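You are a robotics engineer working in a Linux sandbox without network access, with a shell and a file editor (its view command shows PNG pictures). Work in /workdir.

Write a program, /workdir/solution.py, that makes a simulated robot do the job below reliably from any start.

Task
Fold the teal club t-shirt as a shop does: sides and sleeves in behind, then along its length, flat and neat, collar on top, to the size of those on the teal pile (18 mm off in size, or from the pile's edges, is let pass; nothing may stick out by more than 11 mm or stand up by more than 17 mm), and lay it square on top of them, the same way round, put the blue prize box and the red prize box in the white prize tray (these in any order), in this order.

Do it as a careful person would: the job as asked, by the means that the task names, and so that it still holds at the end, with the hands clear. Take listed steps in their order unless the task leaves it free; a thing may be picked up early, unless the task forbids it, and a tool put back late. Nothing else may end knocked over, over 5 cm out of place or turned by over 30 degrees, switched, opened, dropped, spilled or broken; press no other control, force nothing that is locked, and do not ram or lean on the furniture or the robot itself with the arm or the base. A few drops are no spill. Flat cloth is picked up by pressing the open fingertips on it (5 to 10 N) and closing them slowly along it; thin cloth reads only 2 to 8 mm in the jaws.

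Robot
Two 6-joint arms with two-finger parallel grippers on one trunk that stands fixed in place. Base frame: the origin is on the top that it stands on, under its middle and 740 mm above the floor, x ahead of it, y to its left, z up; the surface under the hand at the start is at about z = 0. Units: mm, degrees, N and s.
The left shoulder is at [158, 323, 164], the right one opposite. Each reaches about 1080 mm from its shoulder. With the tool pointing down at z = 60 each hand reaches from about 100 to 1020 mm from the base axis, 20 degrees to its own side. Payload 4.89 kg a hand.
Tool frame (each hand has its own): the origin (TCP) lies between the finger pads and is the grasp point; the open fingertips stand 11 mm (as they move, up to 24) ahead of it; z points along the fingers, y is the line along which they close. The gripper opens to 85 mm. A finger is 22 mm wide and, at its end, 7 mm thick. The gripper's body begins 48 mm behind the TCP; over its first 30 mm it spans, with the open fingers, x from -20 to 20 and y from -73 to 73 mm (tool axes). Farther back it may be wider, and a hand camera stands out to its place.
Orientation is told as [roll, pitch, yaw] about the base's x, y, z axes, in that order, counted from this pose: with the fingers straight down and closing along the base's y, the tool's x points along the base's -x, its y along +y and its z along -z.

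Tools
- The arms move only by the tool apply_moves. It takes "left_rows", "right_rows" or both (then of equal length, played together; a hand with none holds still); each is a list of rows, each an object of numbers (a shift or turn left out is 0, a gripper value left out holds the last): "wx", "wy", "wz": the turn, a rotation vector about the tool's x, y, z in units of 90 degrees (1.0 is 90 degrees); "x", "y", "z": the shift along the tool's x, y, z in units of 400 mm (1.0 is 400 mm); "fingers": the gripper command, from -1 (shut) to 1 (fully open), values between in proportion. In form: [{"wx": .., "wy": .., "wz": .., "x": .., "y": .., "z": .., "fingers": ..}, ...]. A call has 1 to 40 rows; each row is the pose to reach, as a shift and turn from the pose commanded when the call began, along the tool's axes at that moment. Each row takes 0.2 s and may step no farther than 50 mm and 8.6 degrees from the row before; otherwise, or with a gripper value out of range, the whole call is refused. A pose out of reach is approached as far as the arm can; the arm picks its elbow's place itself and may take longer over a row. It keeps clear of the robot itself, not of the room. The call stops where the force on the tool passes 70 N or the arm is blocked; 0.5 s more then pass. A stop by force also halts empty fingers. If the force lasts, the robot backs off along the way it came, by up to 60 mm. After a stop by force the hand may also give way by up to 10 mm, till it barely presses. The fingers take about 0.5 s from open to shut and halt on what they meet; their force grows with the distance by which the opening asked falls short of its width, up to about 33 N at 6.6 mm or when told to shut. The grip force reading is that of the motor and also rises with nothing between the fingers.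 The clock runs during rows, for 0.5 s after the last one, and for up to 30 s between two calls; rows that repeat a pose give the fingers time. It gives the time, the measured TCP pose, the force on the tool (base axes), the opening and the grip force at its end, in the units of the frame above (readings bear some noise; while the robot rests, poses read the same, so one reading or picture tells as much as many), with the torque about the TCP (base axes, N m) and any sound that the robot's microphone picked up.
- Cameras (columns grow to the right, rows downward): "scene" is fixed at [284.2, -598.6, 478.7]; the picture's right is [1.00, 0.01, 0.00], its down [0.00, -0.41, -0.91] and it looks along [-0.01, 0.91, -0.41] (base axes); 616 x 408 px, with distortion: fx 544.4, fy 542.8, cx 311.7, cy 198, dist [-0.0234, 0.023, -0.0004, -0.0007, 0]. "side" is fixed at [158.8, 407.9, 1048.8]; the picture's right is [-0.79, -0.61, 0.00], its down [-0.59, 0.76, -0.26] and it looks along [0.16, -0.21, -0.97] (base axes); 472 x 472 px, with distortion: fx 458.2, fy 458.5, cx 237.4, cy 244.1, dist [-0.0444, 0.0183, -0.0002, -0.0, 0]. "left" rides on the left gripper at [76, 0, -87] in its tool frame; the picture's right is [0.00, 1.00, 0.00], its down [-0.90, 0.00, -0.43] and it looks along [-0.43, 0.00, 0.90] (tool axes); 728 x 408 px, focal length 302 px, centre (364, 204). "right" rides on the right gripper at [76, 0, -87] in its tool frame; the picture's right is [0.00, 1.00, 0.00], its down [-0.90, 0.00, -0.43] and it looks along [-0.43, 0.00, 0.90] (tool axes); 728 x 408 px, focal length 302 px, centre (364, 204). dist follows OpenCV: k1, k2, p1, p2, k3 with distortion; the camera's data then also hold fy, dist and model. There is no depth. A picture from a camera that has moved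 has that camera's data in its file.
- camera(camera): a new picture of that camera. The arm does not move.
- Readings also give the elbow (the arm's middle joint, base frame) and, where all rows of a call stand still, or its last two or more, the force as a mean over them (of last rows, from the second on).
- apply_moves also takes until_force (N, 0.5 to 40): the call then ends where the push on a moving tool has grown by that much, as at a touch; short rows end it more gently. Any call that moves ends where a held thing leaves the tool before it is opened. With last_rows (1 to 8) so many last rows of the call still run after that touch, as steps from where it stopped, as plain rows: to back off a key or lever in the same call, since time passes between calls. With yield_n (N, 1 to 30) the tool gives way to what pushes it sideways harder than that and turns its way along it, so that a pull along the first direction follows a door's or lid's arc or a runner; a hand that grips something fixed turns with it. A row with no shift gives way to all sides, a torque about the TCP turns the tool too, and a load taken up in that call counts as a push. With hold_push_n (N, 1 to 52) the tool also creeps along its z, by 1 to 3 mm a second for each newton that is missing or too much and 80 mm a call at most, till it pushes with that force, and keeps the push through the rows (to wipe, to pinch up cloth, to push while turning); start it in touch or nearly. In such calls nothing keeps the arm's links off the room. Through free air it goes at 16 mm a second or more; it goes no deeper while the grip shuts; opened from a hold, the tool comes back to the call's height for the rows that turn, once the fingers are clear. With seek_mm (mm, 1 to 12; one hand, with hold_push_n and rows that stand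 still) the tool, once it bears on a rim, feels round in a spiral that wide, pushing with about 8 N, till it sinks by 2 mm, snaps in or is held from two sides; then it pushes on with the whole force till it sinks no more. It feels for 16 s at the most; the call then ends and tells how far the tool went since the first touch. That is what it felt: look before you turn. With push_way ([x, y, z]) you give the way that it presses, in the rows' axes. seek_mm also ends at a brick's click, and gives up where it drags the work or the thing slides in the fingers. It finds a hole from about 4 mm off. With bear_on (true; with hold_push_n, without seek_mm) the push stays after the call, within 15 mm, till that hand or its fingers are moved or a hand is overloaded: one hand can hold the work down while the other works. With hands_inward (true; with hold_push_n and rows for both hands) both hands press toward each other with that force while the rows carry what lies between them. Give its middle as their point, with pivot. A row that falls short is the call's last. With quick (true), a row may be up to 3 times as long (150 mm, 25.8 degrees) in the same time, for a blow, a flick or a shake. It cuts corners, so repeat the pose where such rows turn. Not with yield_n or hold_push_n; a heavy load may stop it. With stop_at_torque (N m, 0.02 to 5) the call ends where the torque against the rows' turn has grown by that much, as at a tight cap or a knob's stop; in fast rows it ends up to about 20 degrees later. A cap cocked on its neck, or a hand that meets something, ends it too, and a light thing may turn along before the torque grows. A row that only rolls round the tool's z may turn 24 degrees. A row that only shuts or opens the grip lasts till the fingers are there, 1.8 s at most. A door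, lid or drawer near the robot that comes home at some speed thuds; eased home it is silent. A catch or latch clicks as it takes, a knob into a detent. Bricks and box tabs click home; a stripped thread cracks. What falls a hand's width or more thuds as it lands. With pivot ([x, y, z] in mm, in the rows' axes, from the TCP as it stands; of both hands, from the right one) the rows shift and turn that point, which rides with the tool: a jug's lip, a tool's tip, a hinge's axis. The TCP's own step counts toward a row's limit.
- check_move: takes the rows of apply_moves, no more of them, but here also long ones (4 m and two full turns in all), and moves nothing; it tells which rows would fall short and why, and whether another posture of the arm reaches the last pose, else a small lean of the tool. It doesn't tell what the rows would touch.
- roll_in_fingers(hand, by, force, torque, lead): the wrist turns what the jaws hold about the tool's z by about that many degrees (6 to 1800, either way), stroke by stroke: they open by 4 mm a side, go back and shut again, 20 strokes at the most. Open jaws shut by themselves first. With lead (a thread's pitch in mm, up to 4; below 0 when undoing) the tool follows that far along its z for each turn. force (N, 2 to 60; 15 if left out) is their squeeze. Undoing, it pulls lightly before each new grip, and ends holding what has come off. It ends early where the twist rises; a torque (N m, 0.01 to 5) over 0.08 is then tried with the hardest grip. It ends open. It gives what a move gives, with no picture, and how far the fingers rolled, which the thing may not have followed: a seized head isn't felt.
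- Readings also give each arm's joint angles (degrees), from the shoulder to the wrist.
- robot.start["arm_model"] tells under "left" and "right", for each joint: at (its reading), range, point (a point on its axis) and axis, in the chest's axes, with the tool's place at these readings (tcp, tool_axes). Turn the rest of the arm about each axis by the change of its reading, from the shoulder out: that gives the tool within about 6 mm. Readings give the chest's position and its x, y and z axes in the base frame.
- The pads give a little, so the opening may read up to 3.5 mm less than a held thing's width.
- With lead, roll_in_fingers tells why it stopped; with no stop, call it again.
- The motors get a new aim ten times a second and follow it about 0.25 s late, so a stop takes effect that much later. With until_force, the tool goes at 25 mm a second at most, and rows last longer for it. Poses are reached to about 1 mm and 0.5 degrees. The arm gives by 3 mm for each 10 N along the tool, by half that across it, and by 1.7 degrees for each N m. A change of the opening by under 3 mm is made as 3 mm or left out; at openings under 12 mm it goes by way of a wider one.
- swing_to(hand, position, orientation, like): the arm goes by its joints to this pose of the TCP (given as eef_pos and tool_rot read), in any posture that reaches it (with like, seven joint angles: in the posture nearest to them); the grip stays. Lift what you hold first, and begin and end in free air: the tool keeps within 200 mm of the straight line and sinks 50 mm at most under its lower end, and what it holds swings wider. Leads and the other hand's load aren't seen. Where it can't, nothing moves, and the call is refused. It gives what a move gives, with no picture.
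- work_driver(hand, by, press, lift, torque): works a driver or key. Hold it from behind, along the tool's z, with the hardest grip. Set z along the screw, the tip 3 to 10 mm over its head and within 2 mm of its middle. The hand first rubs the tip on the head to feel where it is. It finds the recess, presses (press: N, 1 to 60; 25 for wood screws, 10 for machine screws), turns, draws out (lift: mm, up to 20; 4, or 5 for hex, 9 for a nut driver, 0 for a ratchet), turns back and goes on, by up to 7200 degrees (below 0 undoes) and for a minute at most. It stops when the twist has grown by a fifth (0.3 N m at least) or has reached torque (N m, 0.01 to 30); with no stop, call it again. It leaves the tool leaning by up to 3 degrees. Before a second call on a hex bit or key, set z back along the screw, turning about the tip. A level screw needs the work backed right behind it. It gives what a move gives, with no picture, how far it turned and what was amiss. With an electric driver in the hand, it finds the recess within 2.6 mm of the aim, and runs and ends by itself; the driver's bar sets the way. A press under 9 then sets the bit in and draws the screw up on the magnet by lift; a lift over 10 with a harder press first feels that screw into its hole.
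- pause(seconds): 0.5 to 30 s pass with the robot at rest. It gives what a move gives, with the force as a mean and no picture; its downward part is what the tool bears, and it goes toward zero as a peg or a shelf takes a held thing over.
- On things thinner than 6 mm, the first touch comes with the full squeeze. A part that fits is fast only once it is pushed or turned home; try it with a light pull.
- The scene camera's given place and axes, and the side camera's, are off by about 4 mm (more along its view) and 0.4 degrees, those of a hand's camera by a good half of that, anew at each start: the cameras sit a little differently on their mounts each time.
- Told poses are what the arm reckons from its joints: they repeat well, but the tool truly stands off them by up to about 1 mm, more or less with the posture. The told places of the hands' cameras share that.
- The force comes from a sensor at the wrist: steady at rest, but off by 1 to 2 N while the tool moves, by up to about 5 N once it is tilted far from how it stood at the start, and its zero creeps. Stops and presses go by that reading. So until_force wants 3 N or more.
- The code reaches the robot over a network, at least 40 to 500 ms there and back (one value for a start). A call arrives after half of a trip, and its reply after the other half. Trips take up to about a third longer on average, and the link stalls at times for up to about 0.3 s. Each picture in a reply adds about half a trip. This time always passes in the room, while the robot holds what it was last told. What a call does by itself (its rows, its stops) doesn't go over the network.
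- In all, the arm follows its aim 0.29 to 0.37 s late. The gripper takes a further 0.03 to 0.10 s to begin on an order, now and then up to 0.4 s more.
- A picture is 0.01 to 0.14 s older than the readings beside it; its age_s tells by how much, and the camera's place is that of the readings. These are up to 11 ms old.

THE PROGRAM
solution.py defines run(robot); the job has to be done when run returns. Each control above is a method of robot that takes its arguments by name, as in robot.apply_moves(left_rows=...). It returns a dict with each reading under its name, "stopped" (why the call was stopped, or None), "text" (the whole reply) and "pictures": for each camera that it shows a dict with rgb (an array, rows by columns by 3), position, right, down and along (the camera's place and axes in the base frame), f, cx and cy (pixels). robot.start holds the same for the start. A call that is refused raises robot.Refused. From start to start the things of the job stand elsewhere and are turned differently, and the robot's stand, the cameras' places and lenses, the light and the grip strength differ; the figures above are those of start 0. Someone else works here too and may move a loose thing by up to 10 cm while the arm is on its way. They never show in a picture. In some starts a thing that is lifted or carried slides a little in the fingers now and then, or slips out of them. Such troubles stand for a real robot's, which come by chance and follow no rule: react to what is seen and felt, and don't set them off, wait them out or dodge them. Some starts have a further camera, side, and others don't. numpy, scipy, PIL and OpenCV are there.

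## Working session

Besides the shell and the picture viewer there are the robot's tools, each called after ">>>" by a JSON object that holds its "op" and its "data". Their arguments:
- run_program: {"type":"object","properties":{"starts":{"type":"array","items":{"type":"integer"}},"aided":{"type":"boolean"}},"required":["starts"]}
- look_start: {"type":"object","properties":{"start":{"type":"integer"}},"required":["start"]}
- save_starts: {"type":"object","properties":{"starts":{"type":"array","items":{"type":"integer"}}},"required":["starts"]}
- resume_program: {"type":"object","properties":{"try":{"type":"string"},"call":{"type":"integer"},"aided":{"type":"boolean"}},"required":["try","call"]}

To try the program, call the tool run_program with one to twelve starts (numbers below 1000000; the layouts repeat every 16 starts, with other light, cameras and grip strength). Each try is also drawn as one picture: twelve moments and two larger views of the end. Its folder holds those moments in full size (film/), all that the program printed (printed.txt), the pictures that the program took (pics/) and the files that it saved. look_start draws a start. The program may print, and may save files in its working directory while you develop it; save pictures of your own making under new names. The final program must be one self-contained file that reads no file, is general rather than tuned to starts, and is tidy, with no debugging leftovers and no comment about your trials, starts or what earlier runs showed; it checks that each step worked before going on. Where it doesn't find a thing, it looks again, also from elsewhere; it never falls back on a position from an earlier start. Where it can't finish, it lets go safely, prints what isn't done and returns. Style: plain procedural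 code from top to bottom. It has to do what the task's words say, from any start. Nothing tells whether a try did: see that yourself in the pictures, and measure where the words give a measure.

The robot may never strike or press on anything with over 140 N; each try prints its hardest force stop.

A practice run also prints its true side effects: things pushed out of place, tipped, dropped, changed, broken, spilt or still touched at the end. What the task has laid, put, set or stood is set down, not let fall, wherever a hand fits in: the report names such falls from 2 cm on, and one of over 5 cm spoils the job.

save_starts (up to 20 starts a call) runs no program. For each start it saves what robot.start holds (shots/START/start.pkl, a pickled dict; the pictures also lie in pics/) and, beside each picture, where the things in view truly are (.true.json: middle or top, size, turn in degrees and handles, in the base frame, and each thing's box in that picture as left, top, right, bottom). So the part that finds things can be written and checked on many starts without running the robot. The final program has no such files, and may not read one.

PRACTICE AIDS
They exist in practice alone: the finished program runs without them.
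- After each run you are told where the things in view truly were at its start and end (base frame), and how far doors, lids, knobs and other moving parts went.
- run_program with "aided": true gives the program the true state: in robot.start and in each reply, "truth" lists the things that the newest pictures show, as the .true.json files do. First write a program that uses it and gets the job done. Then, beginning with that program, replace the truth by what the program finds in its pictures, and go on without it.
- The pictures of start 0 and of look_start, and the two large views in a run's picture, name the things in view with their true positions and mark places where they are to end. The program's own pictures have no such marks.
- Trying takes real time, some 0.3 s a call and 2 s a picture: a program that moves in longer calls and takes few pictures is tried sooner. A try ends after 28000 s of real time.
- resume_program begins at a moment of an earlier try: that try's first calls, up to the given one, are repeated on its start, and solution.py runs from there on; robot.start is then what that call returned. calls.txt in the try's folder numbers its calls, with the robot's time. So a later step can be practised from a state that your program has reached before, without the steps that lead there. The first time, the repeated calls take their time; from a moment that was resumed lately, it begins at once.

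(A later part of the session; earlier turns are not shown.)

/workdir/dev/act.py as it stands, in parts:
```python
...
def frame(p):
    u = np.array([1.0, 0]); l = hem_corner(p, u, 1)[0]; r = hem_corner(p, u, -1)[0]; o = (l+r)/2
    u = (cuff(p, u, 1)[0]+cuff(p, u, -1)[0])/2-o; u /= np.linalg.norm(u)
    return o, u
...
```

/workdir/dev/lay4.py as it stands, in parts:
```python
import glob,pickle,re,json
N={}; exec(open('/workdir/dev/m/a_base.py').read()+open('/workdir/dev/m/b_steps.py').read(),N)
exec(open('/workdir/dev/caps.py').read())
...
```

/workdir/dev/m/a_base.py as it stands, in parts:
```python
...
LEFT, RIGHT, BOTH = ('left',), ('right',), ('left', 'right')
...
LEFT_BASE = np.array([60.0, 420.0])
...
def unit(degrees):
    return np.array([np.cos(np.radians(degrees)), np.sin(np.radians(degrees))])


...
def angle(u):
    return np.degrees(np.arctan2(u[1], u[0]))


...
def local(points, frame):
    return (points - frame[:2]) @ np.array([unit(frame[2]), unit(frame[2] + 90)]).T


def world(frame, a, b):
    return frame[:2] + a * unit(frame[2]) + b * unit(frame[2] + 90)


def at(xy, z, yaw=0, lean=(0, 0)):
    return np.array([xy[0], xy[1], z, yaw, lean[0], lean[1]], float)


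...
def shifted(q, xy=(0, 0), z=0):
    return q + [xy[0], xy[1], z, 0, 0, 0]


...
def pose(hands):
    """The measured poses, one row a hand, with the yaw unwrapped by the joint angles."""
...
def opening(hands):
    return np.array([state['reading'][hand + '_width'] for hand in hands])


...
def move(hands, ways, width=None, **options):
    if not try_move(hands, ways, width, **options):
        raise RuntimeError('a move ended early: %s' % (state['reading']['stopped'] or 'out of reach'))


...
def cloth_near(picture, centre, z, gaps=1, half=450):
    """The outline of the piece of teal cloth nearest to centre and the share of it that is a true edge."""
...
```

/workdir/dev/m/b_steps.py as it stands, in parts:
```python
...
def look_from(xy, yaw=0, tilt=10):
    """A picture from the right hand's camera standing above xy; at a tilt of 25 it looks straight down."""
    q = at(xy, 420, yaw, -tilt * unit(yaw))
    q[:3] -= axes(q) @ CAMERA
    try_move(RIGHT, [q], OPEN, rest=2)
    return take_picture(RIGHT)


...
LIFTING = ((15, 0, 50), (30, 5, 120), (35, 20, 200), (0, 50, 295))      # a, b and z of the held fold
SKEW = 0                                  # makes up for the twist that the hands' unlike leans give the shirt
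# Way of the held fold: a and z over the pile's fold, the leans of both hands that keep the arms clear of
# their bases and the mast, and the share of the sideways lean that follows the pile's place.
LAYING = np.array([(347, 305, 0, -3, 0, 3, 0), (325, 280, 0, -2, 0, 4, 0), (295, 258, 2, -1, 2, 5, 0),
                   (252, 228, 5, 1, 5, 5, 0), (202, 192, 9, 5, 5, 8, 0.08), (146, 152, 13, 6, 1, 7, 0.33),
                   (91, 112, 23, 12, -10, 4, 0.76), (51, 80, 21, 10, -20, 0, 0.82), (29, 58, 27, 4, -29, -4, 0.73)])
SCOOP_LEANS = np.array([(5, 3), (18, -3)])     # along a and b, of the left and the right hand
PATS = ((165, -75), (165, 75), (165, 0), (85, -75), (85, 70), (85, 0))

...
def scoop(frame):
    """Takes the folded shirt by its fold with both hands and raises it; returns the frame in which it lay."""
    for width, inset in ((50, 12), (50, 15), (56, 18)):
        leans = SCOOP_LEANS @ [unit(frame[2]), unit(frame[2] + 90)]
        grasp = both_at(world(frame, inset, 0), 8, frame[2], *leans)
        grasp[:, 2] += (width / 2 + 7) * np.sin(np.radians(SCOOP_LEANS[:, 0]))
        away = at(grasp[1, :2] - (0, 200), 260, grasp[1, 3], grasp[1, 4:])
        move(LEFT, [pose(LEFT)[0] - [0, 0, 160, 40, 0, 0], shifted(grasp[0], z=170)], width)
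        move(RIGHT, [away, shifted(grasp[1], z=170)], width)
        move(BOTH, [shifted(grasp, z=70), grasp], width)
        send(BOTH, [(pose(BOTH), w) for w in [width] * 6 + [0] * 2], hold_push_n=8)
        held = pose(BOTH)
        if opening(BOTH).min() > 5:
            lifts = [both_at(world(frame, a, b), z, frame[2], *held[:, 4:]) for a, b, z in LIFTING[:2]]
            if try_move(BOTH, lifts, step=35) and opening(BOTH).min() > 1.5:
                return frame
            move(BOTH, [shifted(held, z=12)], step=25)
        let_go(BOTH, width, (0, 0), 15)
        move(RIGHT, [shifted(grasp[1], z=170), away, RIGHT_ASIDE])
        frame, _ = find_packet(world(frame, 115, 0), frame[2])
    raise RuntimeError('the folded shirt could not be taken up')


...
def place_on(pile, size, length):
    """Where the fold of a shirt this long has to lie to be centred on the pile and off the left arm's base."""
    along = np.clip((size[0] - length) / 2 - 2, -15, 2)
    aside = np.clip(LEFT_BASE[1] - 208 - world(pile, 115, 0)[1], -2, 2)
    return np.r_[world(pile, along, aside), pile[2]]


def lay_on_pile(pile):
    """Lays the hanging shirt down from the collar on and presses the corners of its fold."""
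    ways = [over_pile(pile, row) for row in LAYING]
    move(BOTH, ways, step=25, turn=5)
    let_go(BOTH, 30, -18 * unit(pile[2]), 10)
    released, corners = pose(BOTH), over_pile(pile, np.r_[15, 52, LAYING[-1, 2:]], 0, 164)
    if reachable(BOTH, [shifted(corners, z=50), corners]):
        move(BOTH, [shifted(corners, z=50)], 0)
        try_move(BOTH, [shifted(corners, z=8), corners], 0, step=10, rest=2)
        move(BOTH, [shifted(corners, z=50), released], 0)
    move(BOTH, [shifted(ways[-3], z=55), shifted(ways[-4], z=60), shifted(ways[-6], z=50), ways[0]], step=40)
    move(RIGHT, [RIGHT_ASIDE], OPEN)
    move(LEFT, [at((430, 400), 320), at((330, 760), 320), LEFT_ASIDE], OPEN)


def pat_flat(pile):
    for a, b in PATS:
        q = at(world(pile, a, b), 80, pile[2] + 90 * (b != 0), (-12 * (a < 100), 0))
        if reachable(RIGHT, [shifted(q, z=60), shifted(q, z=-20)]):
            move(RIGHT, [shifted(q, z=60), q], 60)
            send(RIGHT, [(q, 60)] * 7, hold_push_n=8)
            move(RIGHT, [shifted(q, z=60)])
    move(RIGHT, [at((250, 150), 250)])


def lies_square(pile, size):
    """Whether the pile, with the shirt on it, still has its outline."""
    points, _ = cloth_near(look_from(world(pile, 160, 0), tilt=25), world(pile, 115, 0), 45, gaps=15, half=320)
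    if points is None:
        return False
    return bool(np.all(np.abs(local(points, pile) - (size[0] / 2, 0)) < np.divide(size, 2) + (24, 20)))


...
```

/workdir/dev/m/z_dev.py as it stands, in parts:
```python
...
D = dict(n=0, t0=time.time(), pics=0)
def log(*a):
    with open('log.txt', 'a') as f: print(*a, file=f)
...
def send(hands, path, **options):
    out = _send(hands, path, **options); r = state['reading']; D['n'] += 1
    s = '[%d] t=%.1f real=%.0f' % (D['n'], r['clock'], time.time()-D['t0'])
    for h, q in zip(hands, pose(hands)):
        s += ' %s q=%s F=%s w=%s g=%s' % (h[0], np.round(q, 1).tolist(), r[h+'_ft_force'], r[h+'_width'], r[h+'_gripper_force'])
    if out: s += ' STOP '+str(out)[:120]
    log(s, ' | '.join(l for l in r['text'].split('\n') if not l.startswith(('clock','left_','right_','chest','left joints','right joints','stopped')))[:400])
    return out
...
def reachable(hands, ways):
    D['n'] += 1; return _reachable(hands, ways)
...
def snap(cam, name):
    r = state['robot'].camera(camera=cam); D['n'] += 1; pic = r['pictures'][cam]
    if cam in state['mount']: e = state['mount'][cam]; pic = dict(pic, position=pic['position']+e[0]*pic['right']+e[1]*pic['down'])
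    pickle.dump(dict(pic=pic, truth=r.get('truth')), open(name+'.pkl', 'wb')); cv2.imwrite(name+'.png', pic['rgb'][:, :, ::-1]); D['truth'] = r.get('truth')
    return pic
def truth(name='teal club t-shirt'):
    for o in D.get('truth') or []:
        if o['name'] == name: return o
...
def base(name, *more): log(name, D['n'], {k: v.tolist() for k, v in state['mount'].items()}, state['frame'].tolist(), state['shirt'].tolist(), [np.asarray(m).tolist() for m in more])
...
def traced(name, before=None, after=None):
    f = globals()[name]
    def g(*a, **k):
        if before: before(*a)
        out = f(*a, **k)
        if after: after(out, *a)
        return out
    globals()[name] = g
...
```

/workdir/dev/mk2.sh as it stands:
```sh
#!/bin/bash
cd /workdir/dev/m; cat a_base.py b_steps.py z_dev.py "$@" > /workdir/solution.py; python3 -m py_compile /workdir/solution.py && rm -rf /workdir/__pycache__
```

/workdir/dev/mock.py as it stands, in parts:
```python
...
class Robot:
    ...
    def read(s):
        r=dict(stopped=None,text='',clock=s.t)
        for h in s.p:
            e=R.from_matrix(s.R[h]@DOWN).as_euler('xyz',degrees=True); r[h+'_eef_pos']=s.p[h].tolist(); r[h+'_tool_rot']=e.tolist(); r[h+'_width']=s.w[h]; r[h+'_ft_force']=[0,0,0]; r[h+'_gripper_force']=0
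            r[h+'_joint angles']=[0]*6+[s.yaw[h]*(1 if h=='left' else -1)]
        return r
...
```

View /workdir/v/u.png

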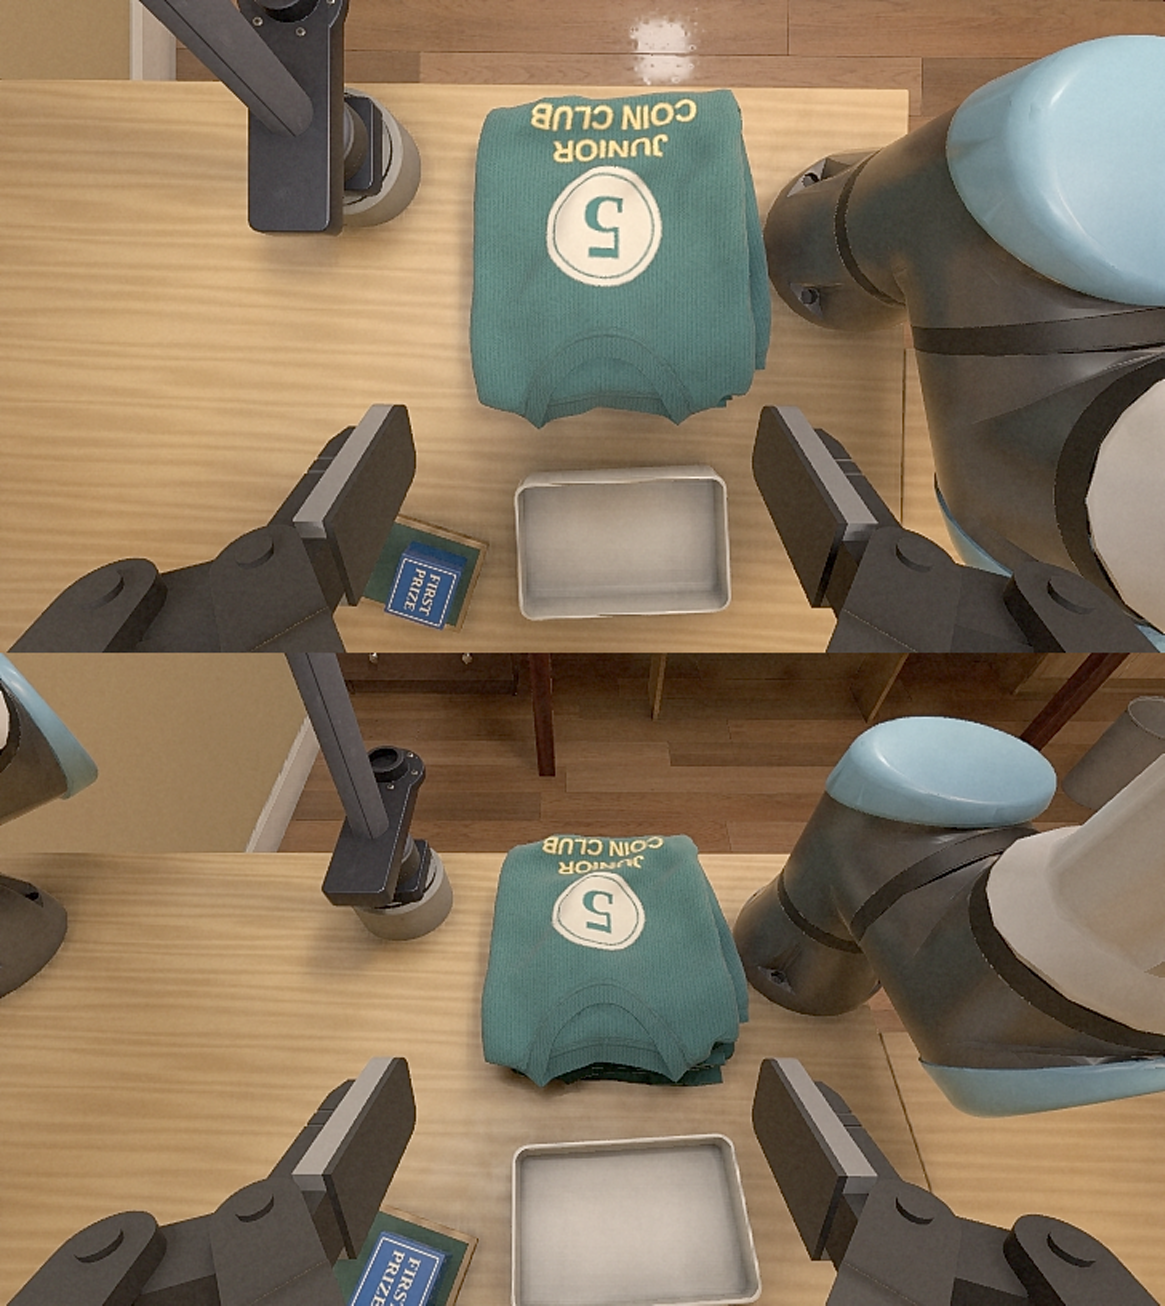

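View /workdir/v/t.png

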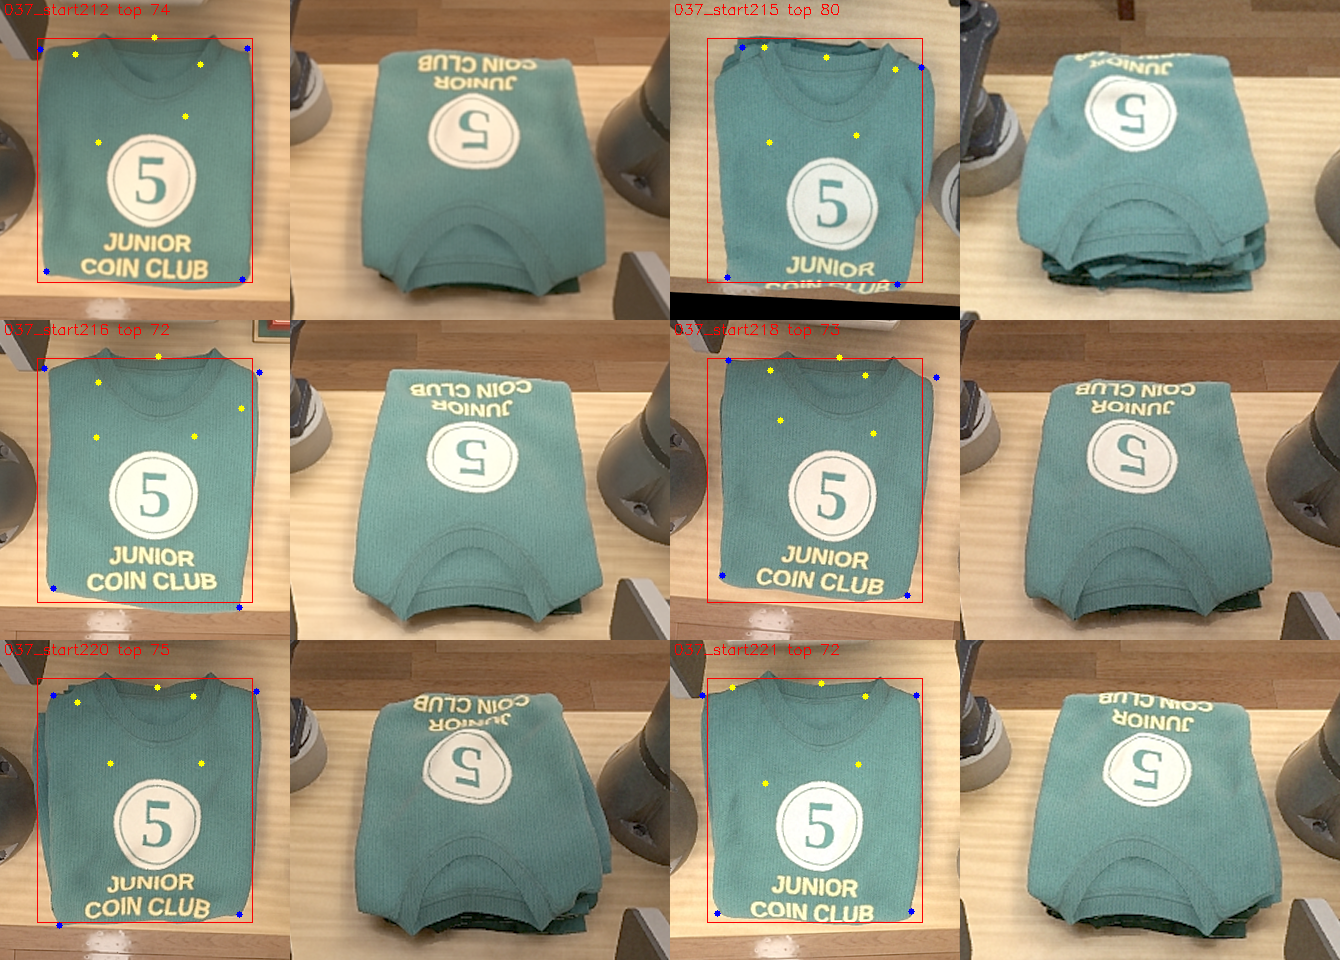

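```bash
cd /workdir; for d in runs/03[4567]_*; do python3 - "$d" <<'E'
import sys,re
L=open(sys.argv[1]+'/log.txt').read().split('\n')
two=[(i,l) for i,l in enumerate(L) if l.startswith('[') and ' l q=' in l and ' r q=' in l]
k=[i for i,l in enumerate(L) if l.startswith('SCOOP')]
if k:
  print(sys.argv[1][5:],[re.findall(r' w=([\d.]+)',l) for i,l in two if i<k[0] and float(re.findall(r' w=([\d.]+)',l)[0])<20])
E
done; python3 dev/skew.py 035 036 | cut -c1-12,80-250
```

```text
035_start188 [['7.5', '8.7'], ['7.2', '8.4']]
035_start189 [['8.4', '8.1'], ['6.4', '6.7']]
035_start190 [['6.8', '6.4'], ['6.4', '6.0']]
035_start191 [['9.1', '8.8'], ['7.3', '8.0']]
035_start192 [['8.1', '7.5'], ['7.3', '7.3']]
035_start193 [['7.1', '8.0'], ['6.9', '6.9']]
035_start194 [['7.2', '7.2'], ['6.8', '6.5']]
035_start195 [['7.1', '7.1'], ['6.8', '6.8']]
035_start196 [['8.1', '7.6'], ['7.6', '7.1']]
035_start197 [['7.9', '8.4'], ['7.2', '7.2']]
035_start198 [['8.4', '8.4'], ['8.4', '7.9']]
035_start199 [['6.8', '8.4'], ['6.5', '7.3']]
036_start200 [['6.8', '8.4'], ['6.5', '7.1']]
036_start201 [['6.8', '7.2'], ['6.8', '6.8']]
036_start202 [['7.2', '9.6'], ['6.0', '7.6']]
036_start203 [['8.4', '8.8'], ['6.8', '7.2']]
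036_start204 [['7.6', '7.9'], ['7.2', '6.5']]
036_start205 [['7.9', '8.8'], ['7.2', '7.6']]
036_start206 [['8.6', '7.9'], ['7.9', '7.2']]
036_start207 [['5.5', '4.8'], ['5.5', '7.0'], ['5.2', '5.9']]
036_start208 [['7.1', '6.8'], ['6.5', '6.5']]
036_start209 [['7.2', '8.8'], ['6.5', '7.2']]
036_start210 [['6.6', '7.4'], ['6.2', '6.6']]
036_start211 [['8.0', '8.0'], ['7.6', '7.1']]
037_start212 [['6.1', '7.5'], ['6.1', '7.2']]
037_start213 [['6.8', '8.7'], ['6.5', '7.6']]
037_start214 [['6.8', '8.5'], ['6.5', '6.8']]
037_start215 [['7.7', '8.3'], ['7.7', '7.0']]
037_start216 [['4.8', '8.8'], ['6.8', '7.2'], ['6.5', '6.8']]
037_start217 [['6.3', '7.3'], ['5.9', '6.9']]
037_start218 [['6.0', '7.3'], ['6.0', '6.5']]
037_start219 [['8.0', '6.8'], ['7.6', '6.1']]
037_start220 [['8.0', '6.3'], ['7.7', '5.9']]
037_start221 [['8.1', '8.7'], ['7.1', '7.8']]
037_start222 [['5.3', '8.5'], ['4.8', '8.5']]
037_start225 [['8.3', '7.9'], ['7.6', '7.6']]
035_start188ng neck-hands  -36 | end neck  -16 fold  -11 shoulders    4 w 222 fold slope -1.3 | neck-fold+packet   -0 SCOOP [7.2 8.4]
035_start189ng neck-hands  -78 | end neck   -9 fold   -1 shoulders    9 w 220 fold slope  0.3 | neck-fold+packet   -2 SCOOP [6.4 6.7]
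035_start190ng neck-hands  -76 | end neck    7 fold   -1 shoulders    7 w 206 fold slope -3.6 | neck-fold+packet   11 SCOOP [6.4 6. ]
035_start191ng neck-hands  -73 | end neck  -10 fold   -4 shoulders   -1 w 206 fold slope -0.3 | neck-fold+packet    3 SCOOP [7.3 8. ]
035_start192ng neck-hands -100 | end neck   -8 fold   -2 shoulders   -5 w 205 fold slope  0.2 | neck-fold+packet   -4 SCOOP [7.3 7.3]
035_start193ng neck-hands  -48 | end neck   -0 fold   -0 shoulders   18 w 236 fold slope -0.3 | neck-fold+packet   -0 SCOOP [6.9 6.9]
035_start194ng neck-hands  -80 | end neck   -2 fold   -3 shoulders    4 w 190 fold slope -2.3 | neck-fold+packet    4 SCOOP [6.8 6.5]
035_start195ng neck-hands  -67 | end neck  -18 fold  -14 shoulders   -4 w 196 fold slope  1.2 | neck-fold+packet    0 SCOOP [6.8 6.8]
035_start196ng neck-hands  -48 | end neck  -17 fold   -4 shoulders   -7 w 205 fold slope  1.3 | neck-fold+packet   -9 SCOOP [7.6 7.1]
035_start197ng neck-hands  -71 | end neck  -23 fold  -11 shoulders   -0 w 211 fold slope  0.6 | neck-fold+packet   -4 SCOOP [7.2 7.2]
035_start198ng neck-hands  -66 | end neck   -1 fold   -2 shoulders   -6 w 181 fold slope  0.3 | neck-fold+packet    6 SCOOP [8.4 7.9]
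035_start199ng neck-hands  -61 | end neck  -20 fold    2 shoulders   -6 w 217 fold slope  4.5 | neck-fold+packet  -19 SCOOP [6.5 7.3]
036_start200ng neck-hands  -60 | end neck  -21 fold   -7 shoulders   -9 w 222 fold slope  3.8 | neck-fold+packet  -10 SCOOP [6.5 7.1]
036_start201ng neck-hands  -50 | end neck  -12 fold   -3 shoulders   -4 w 207 fold slope  3.5 | neck-fold+packet   -2 SCOOP [6.8 6.8]
036_start202ng neck-hands  -17 | end neck  -17 fold   -3 shoulders   -8 w 221 fold slope  3.5 | neck-fold+packet  -12 SCOOP [6.  7.6]
036_start203ng neck-hands  -56 | end neck  -14 fold   -1 shoulders   -4 w 202 fold slope  4.3 | neck-fold+packet   -8 SCOOP [6.8 7.2]
036_start204ng neck-hands  -29 | end neck   -7 fold   -6 shoulders   -8 w 204 fold slope -0.4 | neck-fold+packet   -2 SCOOP [7.2 6.5]
036_start205ng neck-hands  -88 | end neck  -13 fold   -1 shoulders    6 w 224 fold slope  3.6 | neck-fold+packet   -7 SCOOP [7.2 7.6]
036_start206ng neck-hands  -87 | end neck   -8 fold    2 shoulders    3 w 208 fold slope  4.3 | neck-fold+packet   -7 SCOOP [7.9 7.2]
036_start207ng neck-hands -145 | end neck  -15 fold    1 shoulders   -1 w 248 fold slope  4.2 | neck-fold+packet   -7 SCOOP [5.2 5.9]
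036_start208ng neck-hands  -92 | end neck  -13 fold   -1 shoulders   -4 w 208 fold slope  3.2 | neck-fold+packet   -9 SCOOP [6.5 6.5]
036_start209ng neck-hands  -75 | end neck  -27 fold   -2 shoulders   -9 w 204 fold slope  6.1 | neck-fold+packet  -21 SCOOP [6.5 7.2]
036_start210ng neck-hands -106 | end neck  -30 fold   -4 shoulders  -10 w 203 fold slope  5.9 | neck-fold+packet  -23 SCOOP [6.2 6.6]
036_start211ng neck-hands  -53 | end neck  -12 fold   -6 shoulders   -7 w 196 fold slope  1.8 | neck-fold+packet   -3 SCOOP [7.6 7.1]
```

```bash
cd /workdir; cp dev/m/b_steps.py dev/m/b_steps_037.txt; python3 - <<'E'
p='/workdir/dev/m/b_steps.py'; s=open(p).read()
def rep(a,b):
    global s
    assert s.count(a)==1,(a,s.count(a)); s=s.replace(a,b)
rep("SKEW = 0                                  #","SKEW = 1.5                                #")
rep("""# Way of the held fold: a and z over the pile's fold, the leans of both hands that keep the arms clear of
# their bases and the mast, and the share of the sideways lean that follows the pile's place.
LAYING = np.array([(347, 305, 0, -3, 0, 3, 0), (325, 280, 0, -2, 0, 4, 0), (295, 258, 2, -1, 2, 5, 0),
                   (252, 228, 5, 1, 5, 5, 0), (202, 192, 9, 5, 5, 8, 0.08), (146, 152, 13, 6, 1, 7, 0.33),
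                   (91, 112, 23, 12, -10, 4, 0.76), (51, 80, 21, 10, -20, 0, 0.82), (29, 58, 27, 4, -29, -4, 0.73)])
""","""# Way of the held fold: a and z over the pile's fold, the leans of both hands, and the share of the sideways
# lean that follows the pile's place. The leans first draw the hanging flaps in, then keep the arms clear of
# their bases and the mast.
LAYING = np.array([(347, 305, 0, -3, 0, 3, 0), (347, 305, 0, -15, 0, 15, 0), (325, 280, 0, -14, 0, 16, 0),
                   (295, 258, 2, -12, 2, 16, 0), (252, 228, 5, -5, 5, 11, 0), (202, 192, 9, 5, 5, 8, 0.08),
                   (146, 152, 13, 6, 1, 7, 0.33), (91, 112, 23, 12, -10, 4, 0.76), (51, 80, 21, 10, -20, 0, 0.82),
                   (29, 58, 27, 4, -29, -4, 0.73)])
""")
rep("for width, inset in ((50, 12), (50, 15), (56, 18)):","for width, inset, least in ((50, 12, 5.8), (50, 15, 5.5), (56, 18, 4.5)):")
rep("if opening(BOTH).min() > 5:","if opening(BOTH).min() > least:")
rep('''to be centred on the pile and off the left arm's base."""''','''to be centred on the pile, off the mast and the left arm."""''')
rep("aside = np.clip(LEFT_BASE[1] - 208 - world(pile, 115, 0)[1], -2, 2)","aside = np.interp(world(pile, 115, 0)[1], (178, 190, 209, 215), (4, 1, 1, -5))")
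rep("""    move(BOTH, ways, step=25, turn=5)
""","""    move(BOTH, ways[1:2] * 2 + ways[1:], step=25, turn=5)
""")
rep('''def pat_flat(pile):''','''def outline_on(pile):
    """The outline of the pile with the shirt on it, in the pile's frame."""
    points, _ = cloth_near(look_from(world(pile, 160, 0), tilt=25), world(pile, 115, 0), 50, gaps=15, half=320)
    if points is None:
        raise RuntimeError('the pile is not to be seen')
    return local(points, pile)


def square_up(pile):
    """Draws the shirt's collar end across, by its far side, while it overhangs one side of the pile."""
    for _ in range(2):
        a, b = outline_on(pile).T
        left, right = b[a > 130].max(), b[a > 130].min()
        shift = np.clip(-(left + right) / 2, -15, 15)
        if max(left, -right) < OVERHANG or abs(shift) < 3:
            return
        q = at(world(pile, 175, 60 * np.sign(shift)), 80, pile[2] + 90)
        if not reachable(RIGHT, [shifted(q, z=60), shifted(q, shift * unit(pile[2] + 90), -20)]):
            return
        move(RIGHT, [shifted(q, z=60), q], 60)
        send(RIGHT, [(q, 60)] * 6, hold_push_n=5)
        q = pose(RIGHT)[0]
        send(RIGHT, [(shifted(q, share * shift * unit(pile[2] + 90)), 60) for share in (0.3, 0.6, 0.9, 1.2, 1.2)],
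             hold_push_n=5)
        move(RIGHT, [shifted(pose(RIGHT)[0], z=60)])


def pat_flat(pile):''')
rep('''    points, _ = cloth_near(look_from(world(pile, 160, 0), tilt=25), world(pile, 115, 0), 45, gaps=15, half=320)
    if points is None:
        return False
    return bool(np.all(np.abs(local(points, pile) - (size[0] / 2, 0)) < np.divide(size, 2) + (24, 20)))
''','''    return bool(np.all(np.abs(outline_on(pile) - (size[0] / 2, 0)) < np.divide(size, 2) + (26, 18)))
''')
rep("PATS = (","OVERHANG = 108                            # b beyond which the laid shirt is drawn back onto the pile\nPATS = (")
rep("        pat_flat(pile)\n","        square_up(pile)\n        pat_flat(pile)\n")
open(p,'w').write(s)
E
cat > dev/m/x7.py <<'E'
def _ol(out, pile):
    a, b = out.T; t = truth(); P = max((o for o in D['truth'] or [] if o['name'].startswith('folded')), key=lambda o: o['centre'][2], default=None)
    f = lambda Q: [[*local(np.array(p[:2]), pile).round().astype(int).tolist(), int(p[2])] for p in Q]
    log('OUTLINE', ' '.join('%d:%.0f/%.0f' % (x, b[abs(a-x) < 15].max(), b[abs(a-x) < 15].min()) for x in (25, 65, 105, 145, 175, 205)), t and (t['top_z'], f(t['corners']), f(t['own_corners'][:2]+[t['neck']]), P and (P['centre'], P['yaw'])))
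traced('outline_on', after=_ol)
def measure(tag):
    snap('right', tag); t = truth(); q = pose(BOTH); hf = np.r_[q[:, :2].mean(0), angle(q[0, :2]-q[1, :2])-90]
    f = lambda P: [[*local(np.array(p[:2]), hf).round().astype(int).tolist(), int(p[2])] for p in P]
    if t: log(tag, f(t['own_corners']+[t['neck']]), f(t['corners']))
traced('lay_on_pile', before=lambda p: measure('HANG0'))
E
cat dev/mock.py | head -60; bash dev/mk2.sh x7.py; python3 dev/mock.py 0 70 2>&1 | tail -5
```

```text
# dry run of solution.py against a kinematic stand-in that renders from saved pictures' geometry: catches coding errors only
import sys,os,pickle,numpy as np,cv2,glob
from scipy.spatial.transform import Rotation as R
os.makedirs('/tmp/mock_start%s'%sys.argv[1],exist_ok=True); os.chdir('/tmp/mock_start%s'%sys.argv[1]); open('log.txt','w')
ns={}; exec(open('/workdir/solution.py').read(),ns)
DOWN=np.diag([-1.,1,-1])
class Robot:
    Refused=KeyError
    def __init__(s):
        s.start=pickle.load(open('/workdir/shots/0/start.pkl','rb')); s.p={h:np.array(s.start[h+'_eef_pos'],float) for h in('left','right')}; s.R={h:DOWN.copy() for h in s.p}; s.w={h:85 for h in s.p}; s.yaw={h:0 for h in s.p}; s.t=0
    def read(s):
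        r=dict(stopped=None,text='',clock=s.t)
        for h in s.p:
            e=R.from_matrix(s.R[h]@DOWN).as_euler('xyz',degrees=True); r[h+'_eef_pos']=s.p[h].tolist(); r[h+'_tool_rot']=e.tolist(); r[h+'_width']=s.w[h]; r[h+'_ft_force']=[0,0,0]; r[h+'_gripper_force']=0
            r[h+'_joint angles']=[0]*6+[s.yaw[h]*(1 if h=='left' else -1)]
        return r
    def apply_moves(s,left_rows=None,right_rows=None,**kw):
        for h,rows in(('left',left_rows),('right',right_rows)):
            if not rows: continue
            assert len(rows)<=40; p0,R0=s.p[h].copy(),s.R[h].copy()
            for r in rows:
                p=p0+R0@np.array([r['x'],r['y'],r['z']])*400; M=R0@R.from_rotvec(np.array([r['wx'],r['wy'],r['wz']])*90,degrees=True).as_matrix()
                d=R.from_matrix(M@s.R[h].T); assert np.linalg.norm(p-s.p[h])<=50 and np.degrees(d.magnitude())<=8.6,(h,np.linalg.norm(p-s.p[h]),np.degrees(d.magnitude()))
                s.yaw[h]+=d.as_rotvec(degrees=True)[2]; s.p[h]=p; s.R[h]=M; s.t+=0.2/(1+bool(left_rows and right_rows))
                if 'fingers' in r: s.w[h]=max((r['fingers']+1)*42.5,(7.2 if left_rows and right_rows or s.w[h]>50 or s.w[h]==7.2 else 3.6) if h=='left' or left_rows else 49)
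        return s.read()
    def check_move(s,**kw): return dict(text='every row is in reach')
    def camera(s,camera):
        h=camera if camera in s.p else 'right'; M=s.R[h]; pic=dict(position=s.p[h]+M@[76,0,-87],right=M@[0,1,0],down=M@[-.902,0,-.431],along=M@[-.431,0,.902],f=301.5,cx=364,cy=204)
        im=np.zeros((408,728,3),'u1'); im[:]=(190,145,97)
        def poly(P,z,c):
            uv=ns['project'](pic,np.array(P,float),z)
            if np.abs(uv).max()<1e4: cv2.fillPoly(im,[(uv*8).astype('i4')],c,cv2.LINE_AA,3)
        def rect(x,y,a,b,t): return [ns['world'](np.array([x,y,t]),i*a/2,j*b/2) for i,j in((1,1),(1,-1),(-1,-1),(-1,1))]
        half=[(0,180),(296,180),(279,219),(378,280),(452,151),(495,57),(484,0)]
        if not PK: poly(np.array(half+[(a,-b) for a,b in half[::-1]])+[189,625],3,(60,110,100))
        else: poly(rect(*PK),10,(60,110,100))
        poly(rect(84,201,233,206,-3),22,(60,110,100)); poly(rect(310,220,170,110,90),30,(190,175,160)); poly(rect(432,4,53,53,-105),20,(50,70,120)); poly(rect(351,26,53,53,-105),20,(190,50,40))
        pic['rgb']=im; return dict(pictures={camera:pic},truth=[dict(name='folded',centre=[84,201,31],yaw=-93)])
PK=[]
if not os.environ.get('RAW'):
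    ns['beyond_fold']=lambda *a:0; fp=ns['find_packet']
    def find_packet(c,h): PK[:]=[c[0],c[1],230,206,h]; return fp(c,h)
    ns['find_packet']=find_packet; lg=ns['let_go']
    def let_go(h,w,*a):
        if w==40: PK[:]=[560,625,230,206,0]
        return lg(h,w,*a)
    ns['let_go']=let_go
ns['run'](Robot()); os.system('grep -v "^\\[" log.txt | cut -c1-200 | tail -%s'%(sys.argv[2] if len(sys.argv)>2 else 60))
  File "<string>", line 807, in put_boxes_in_tray
RuntimeError: the boxes could not be put in the tray

Stopped: the boxes could not be put in the tray
Not done: put the boxes in the tray
```

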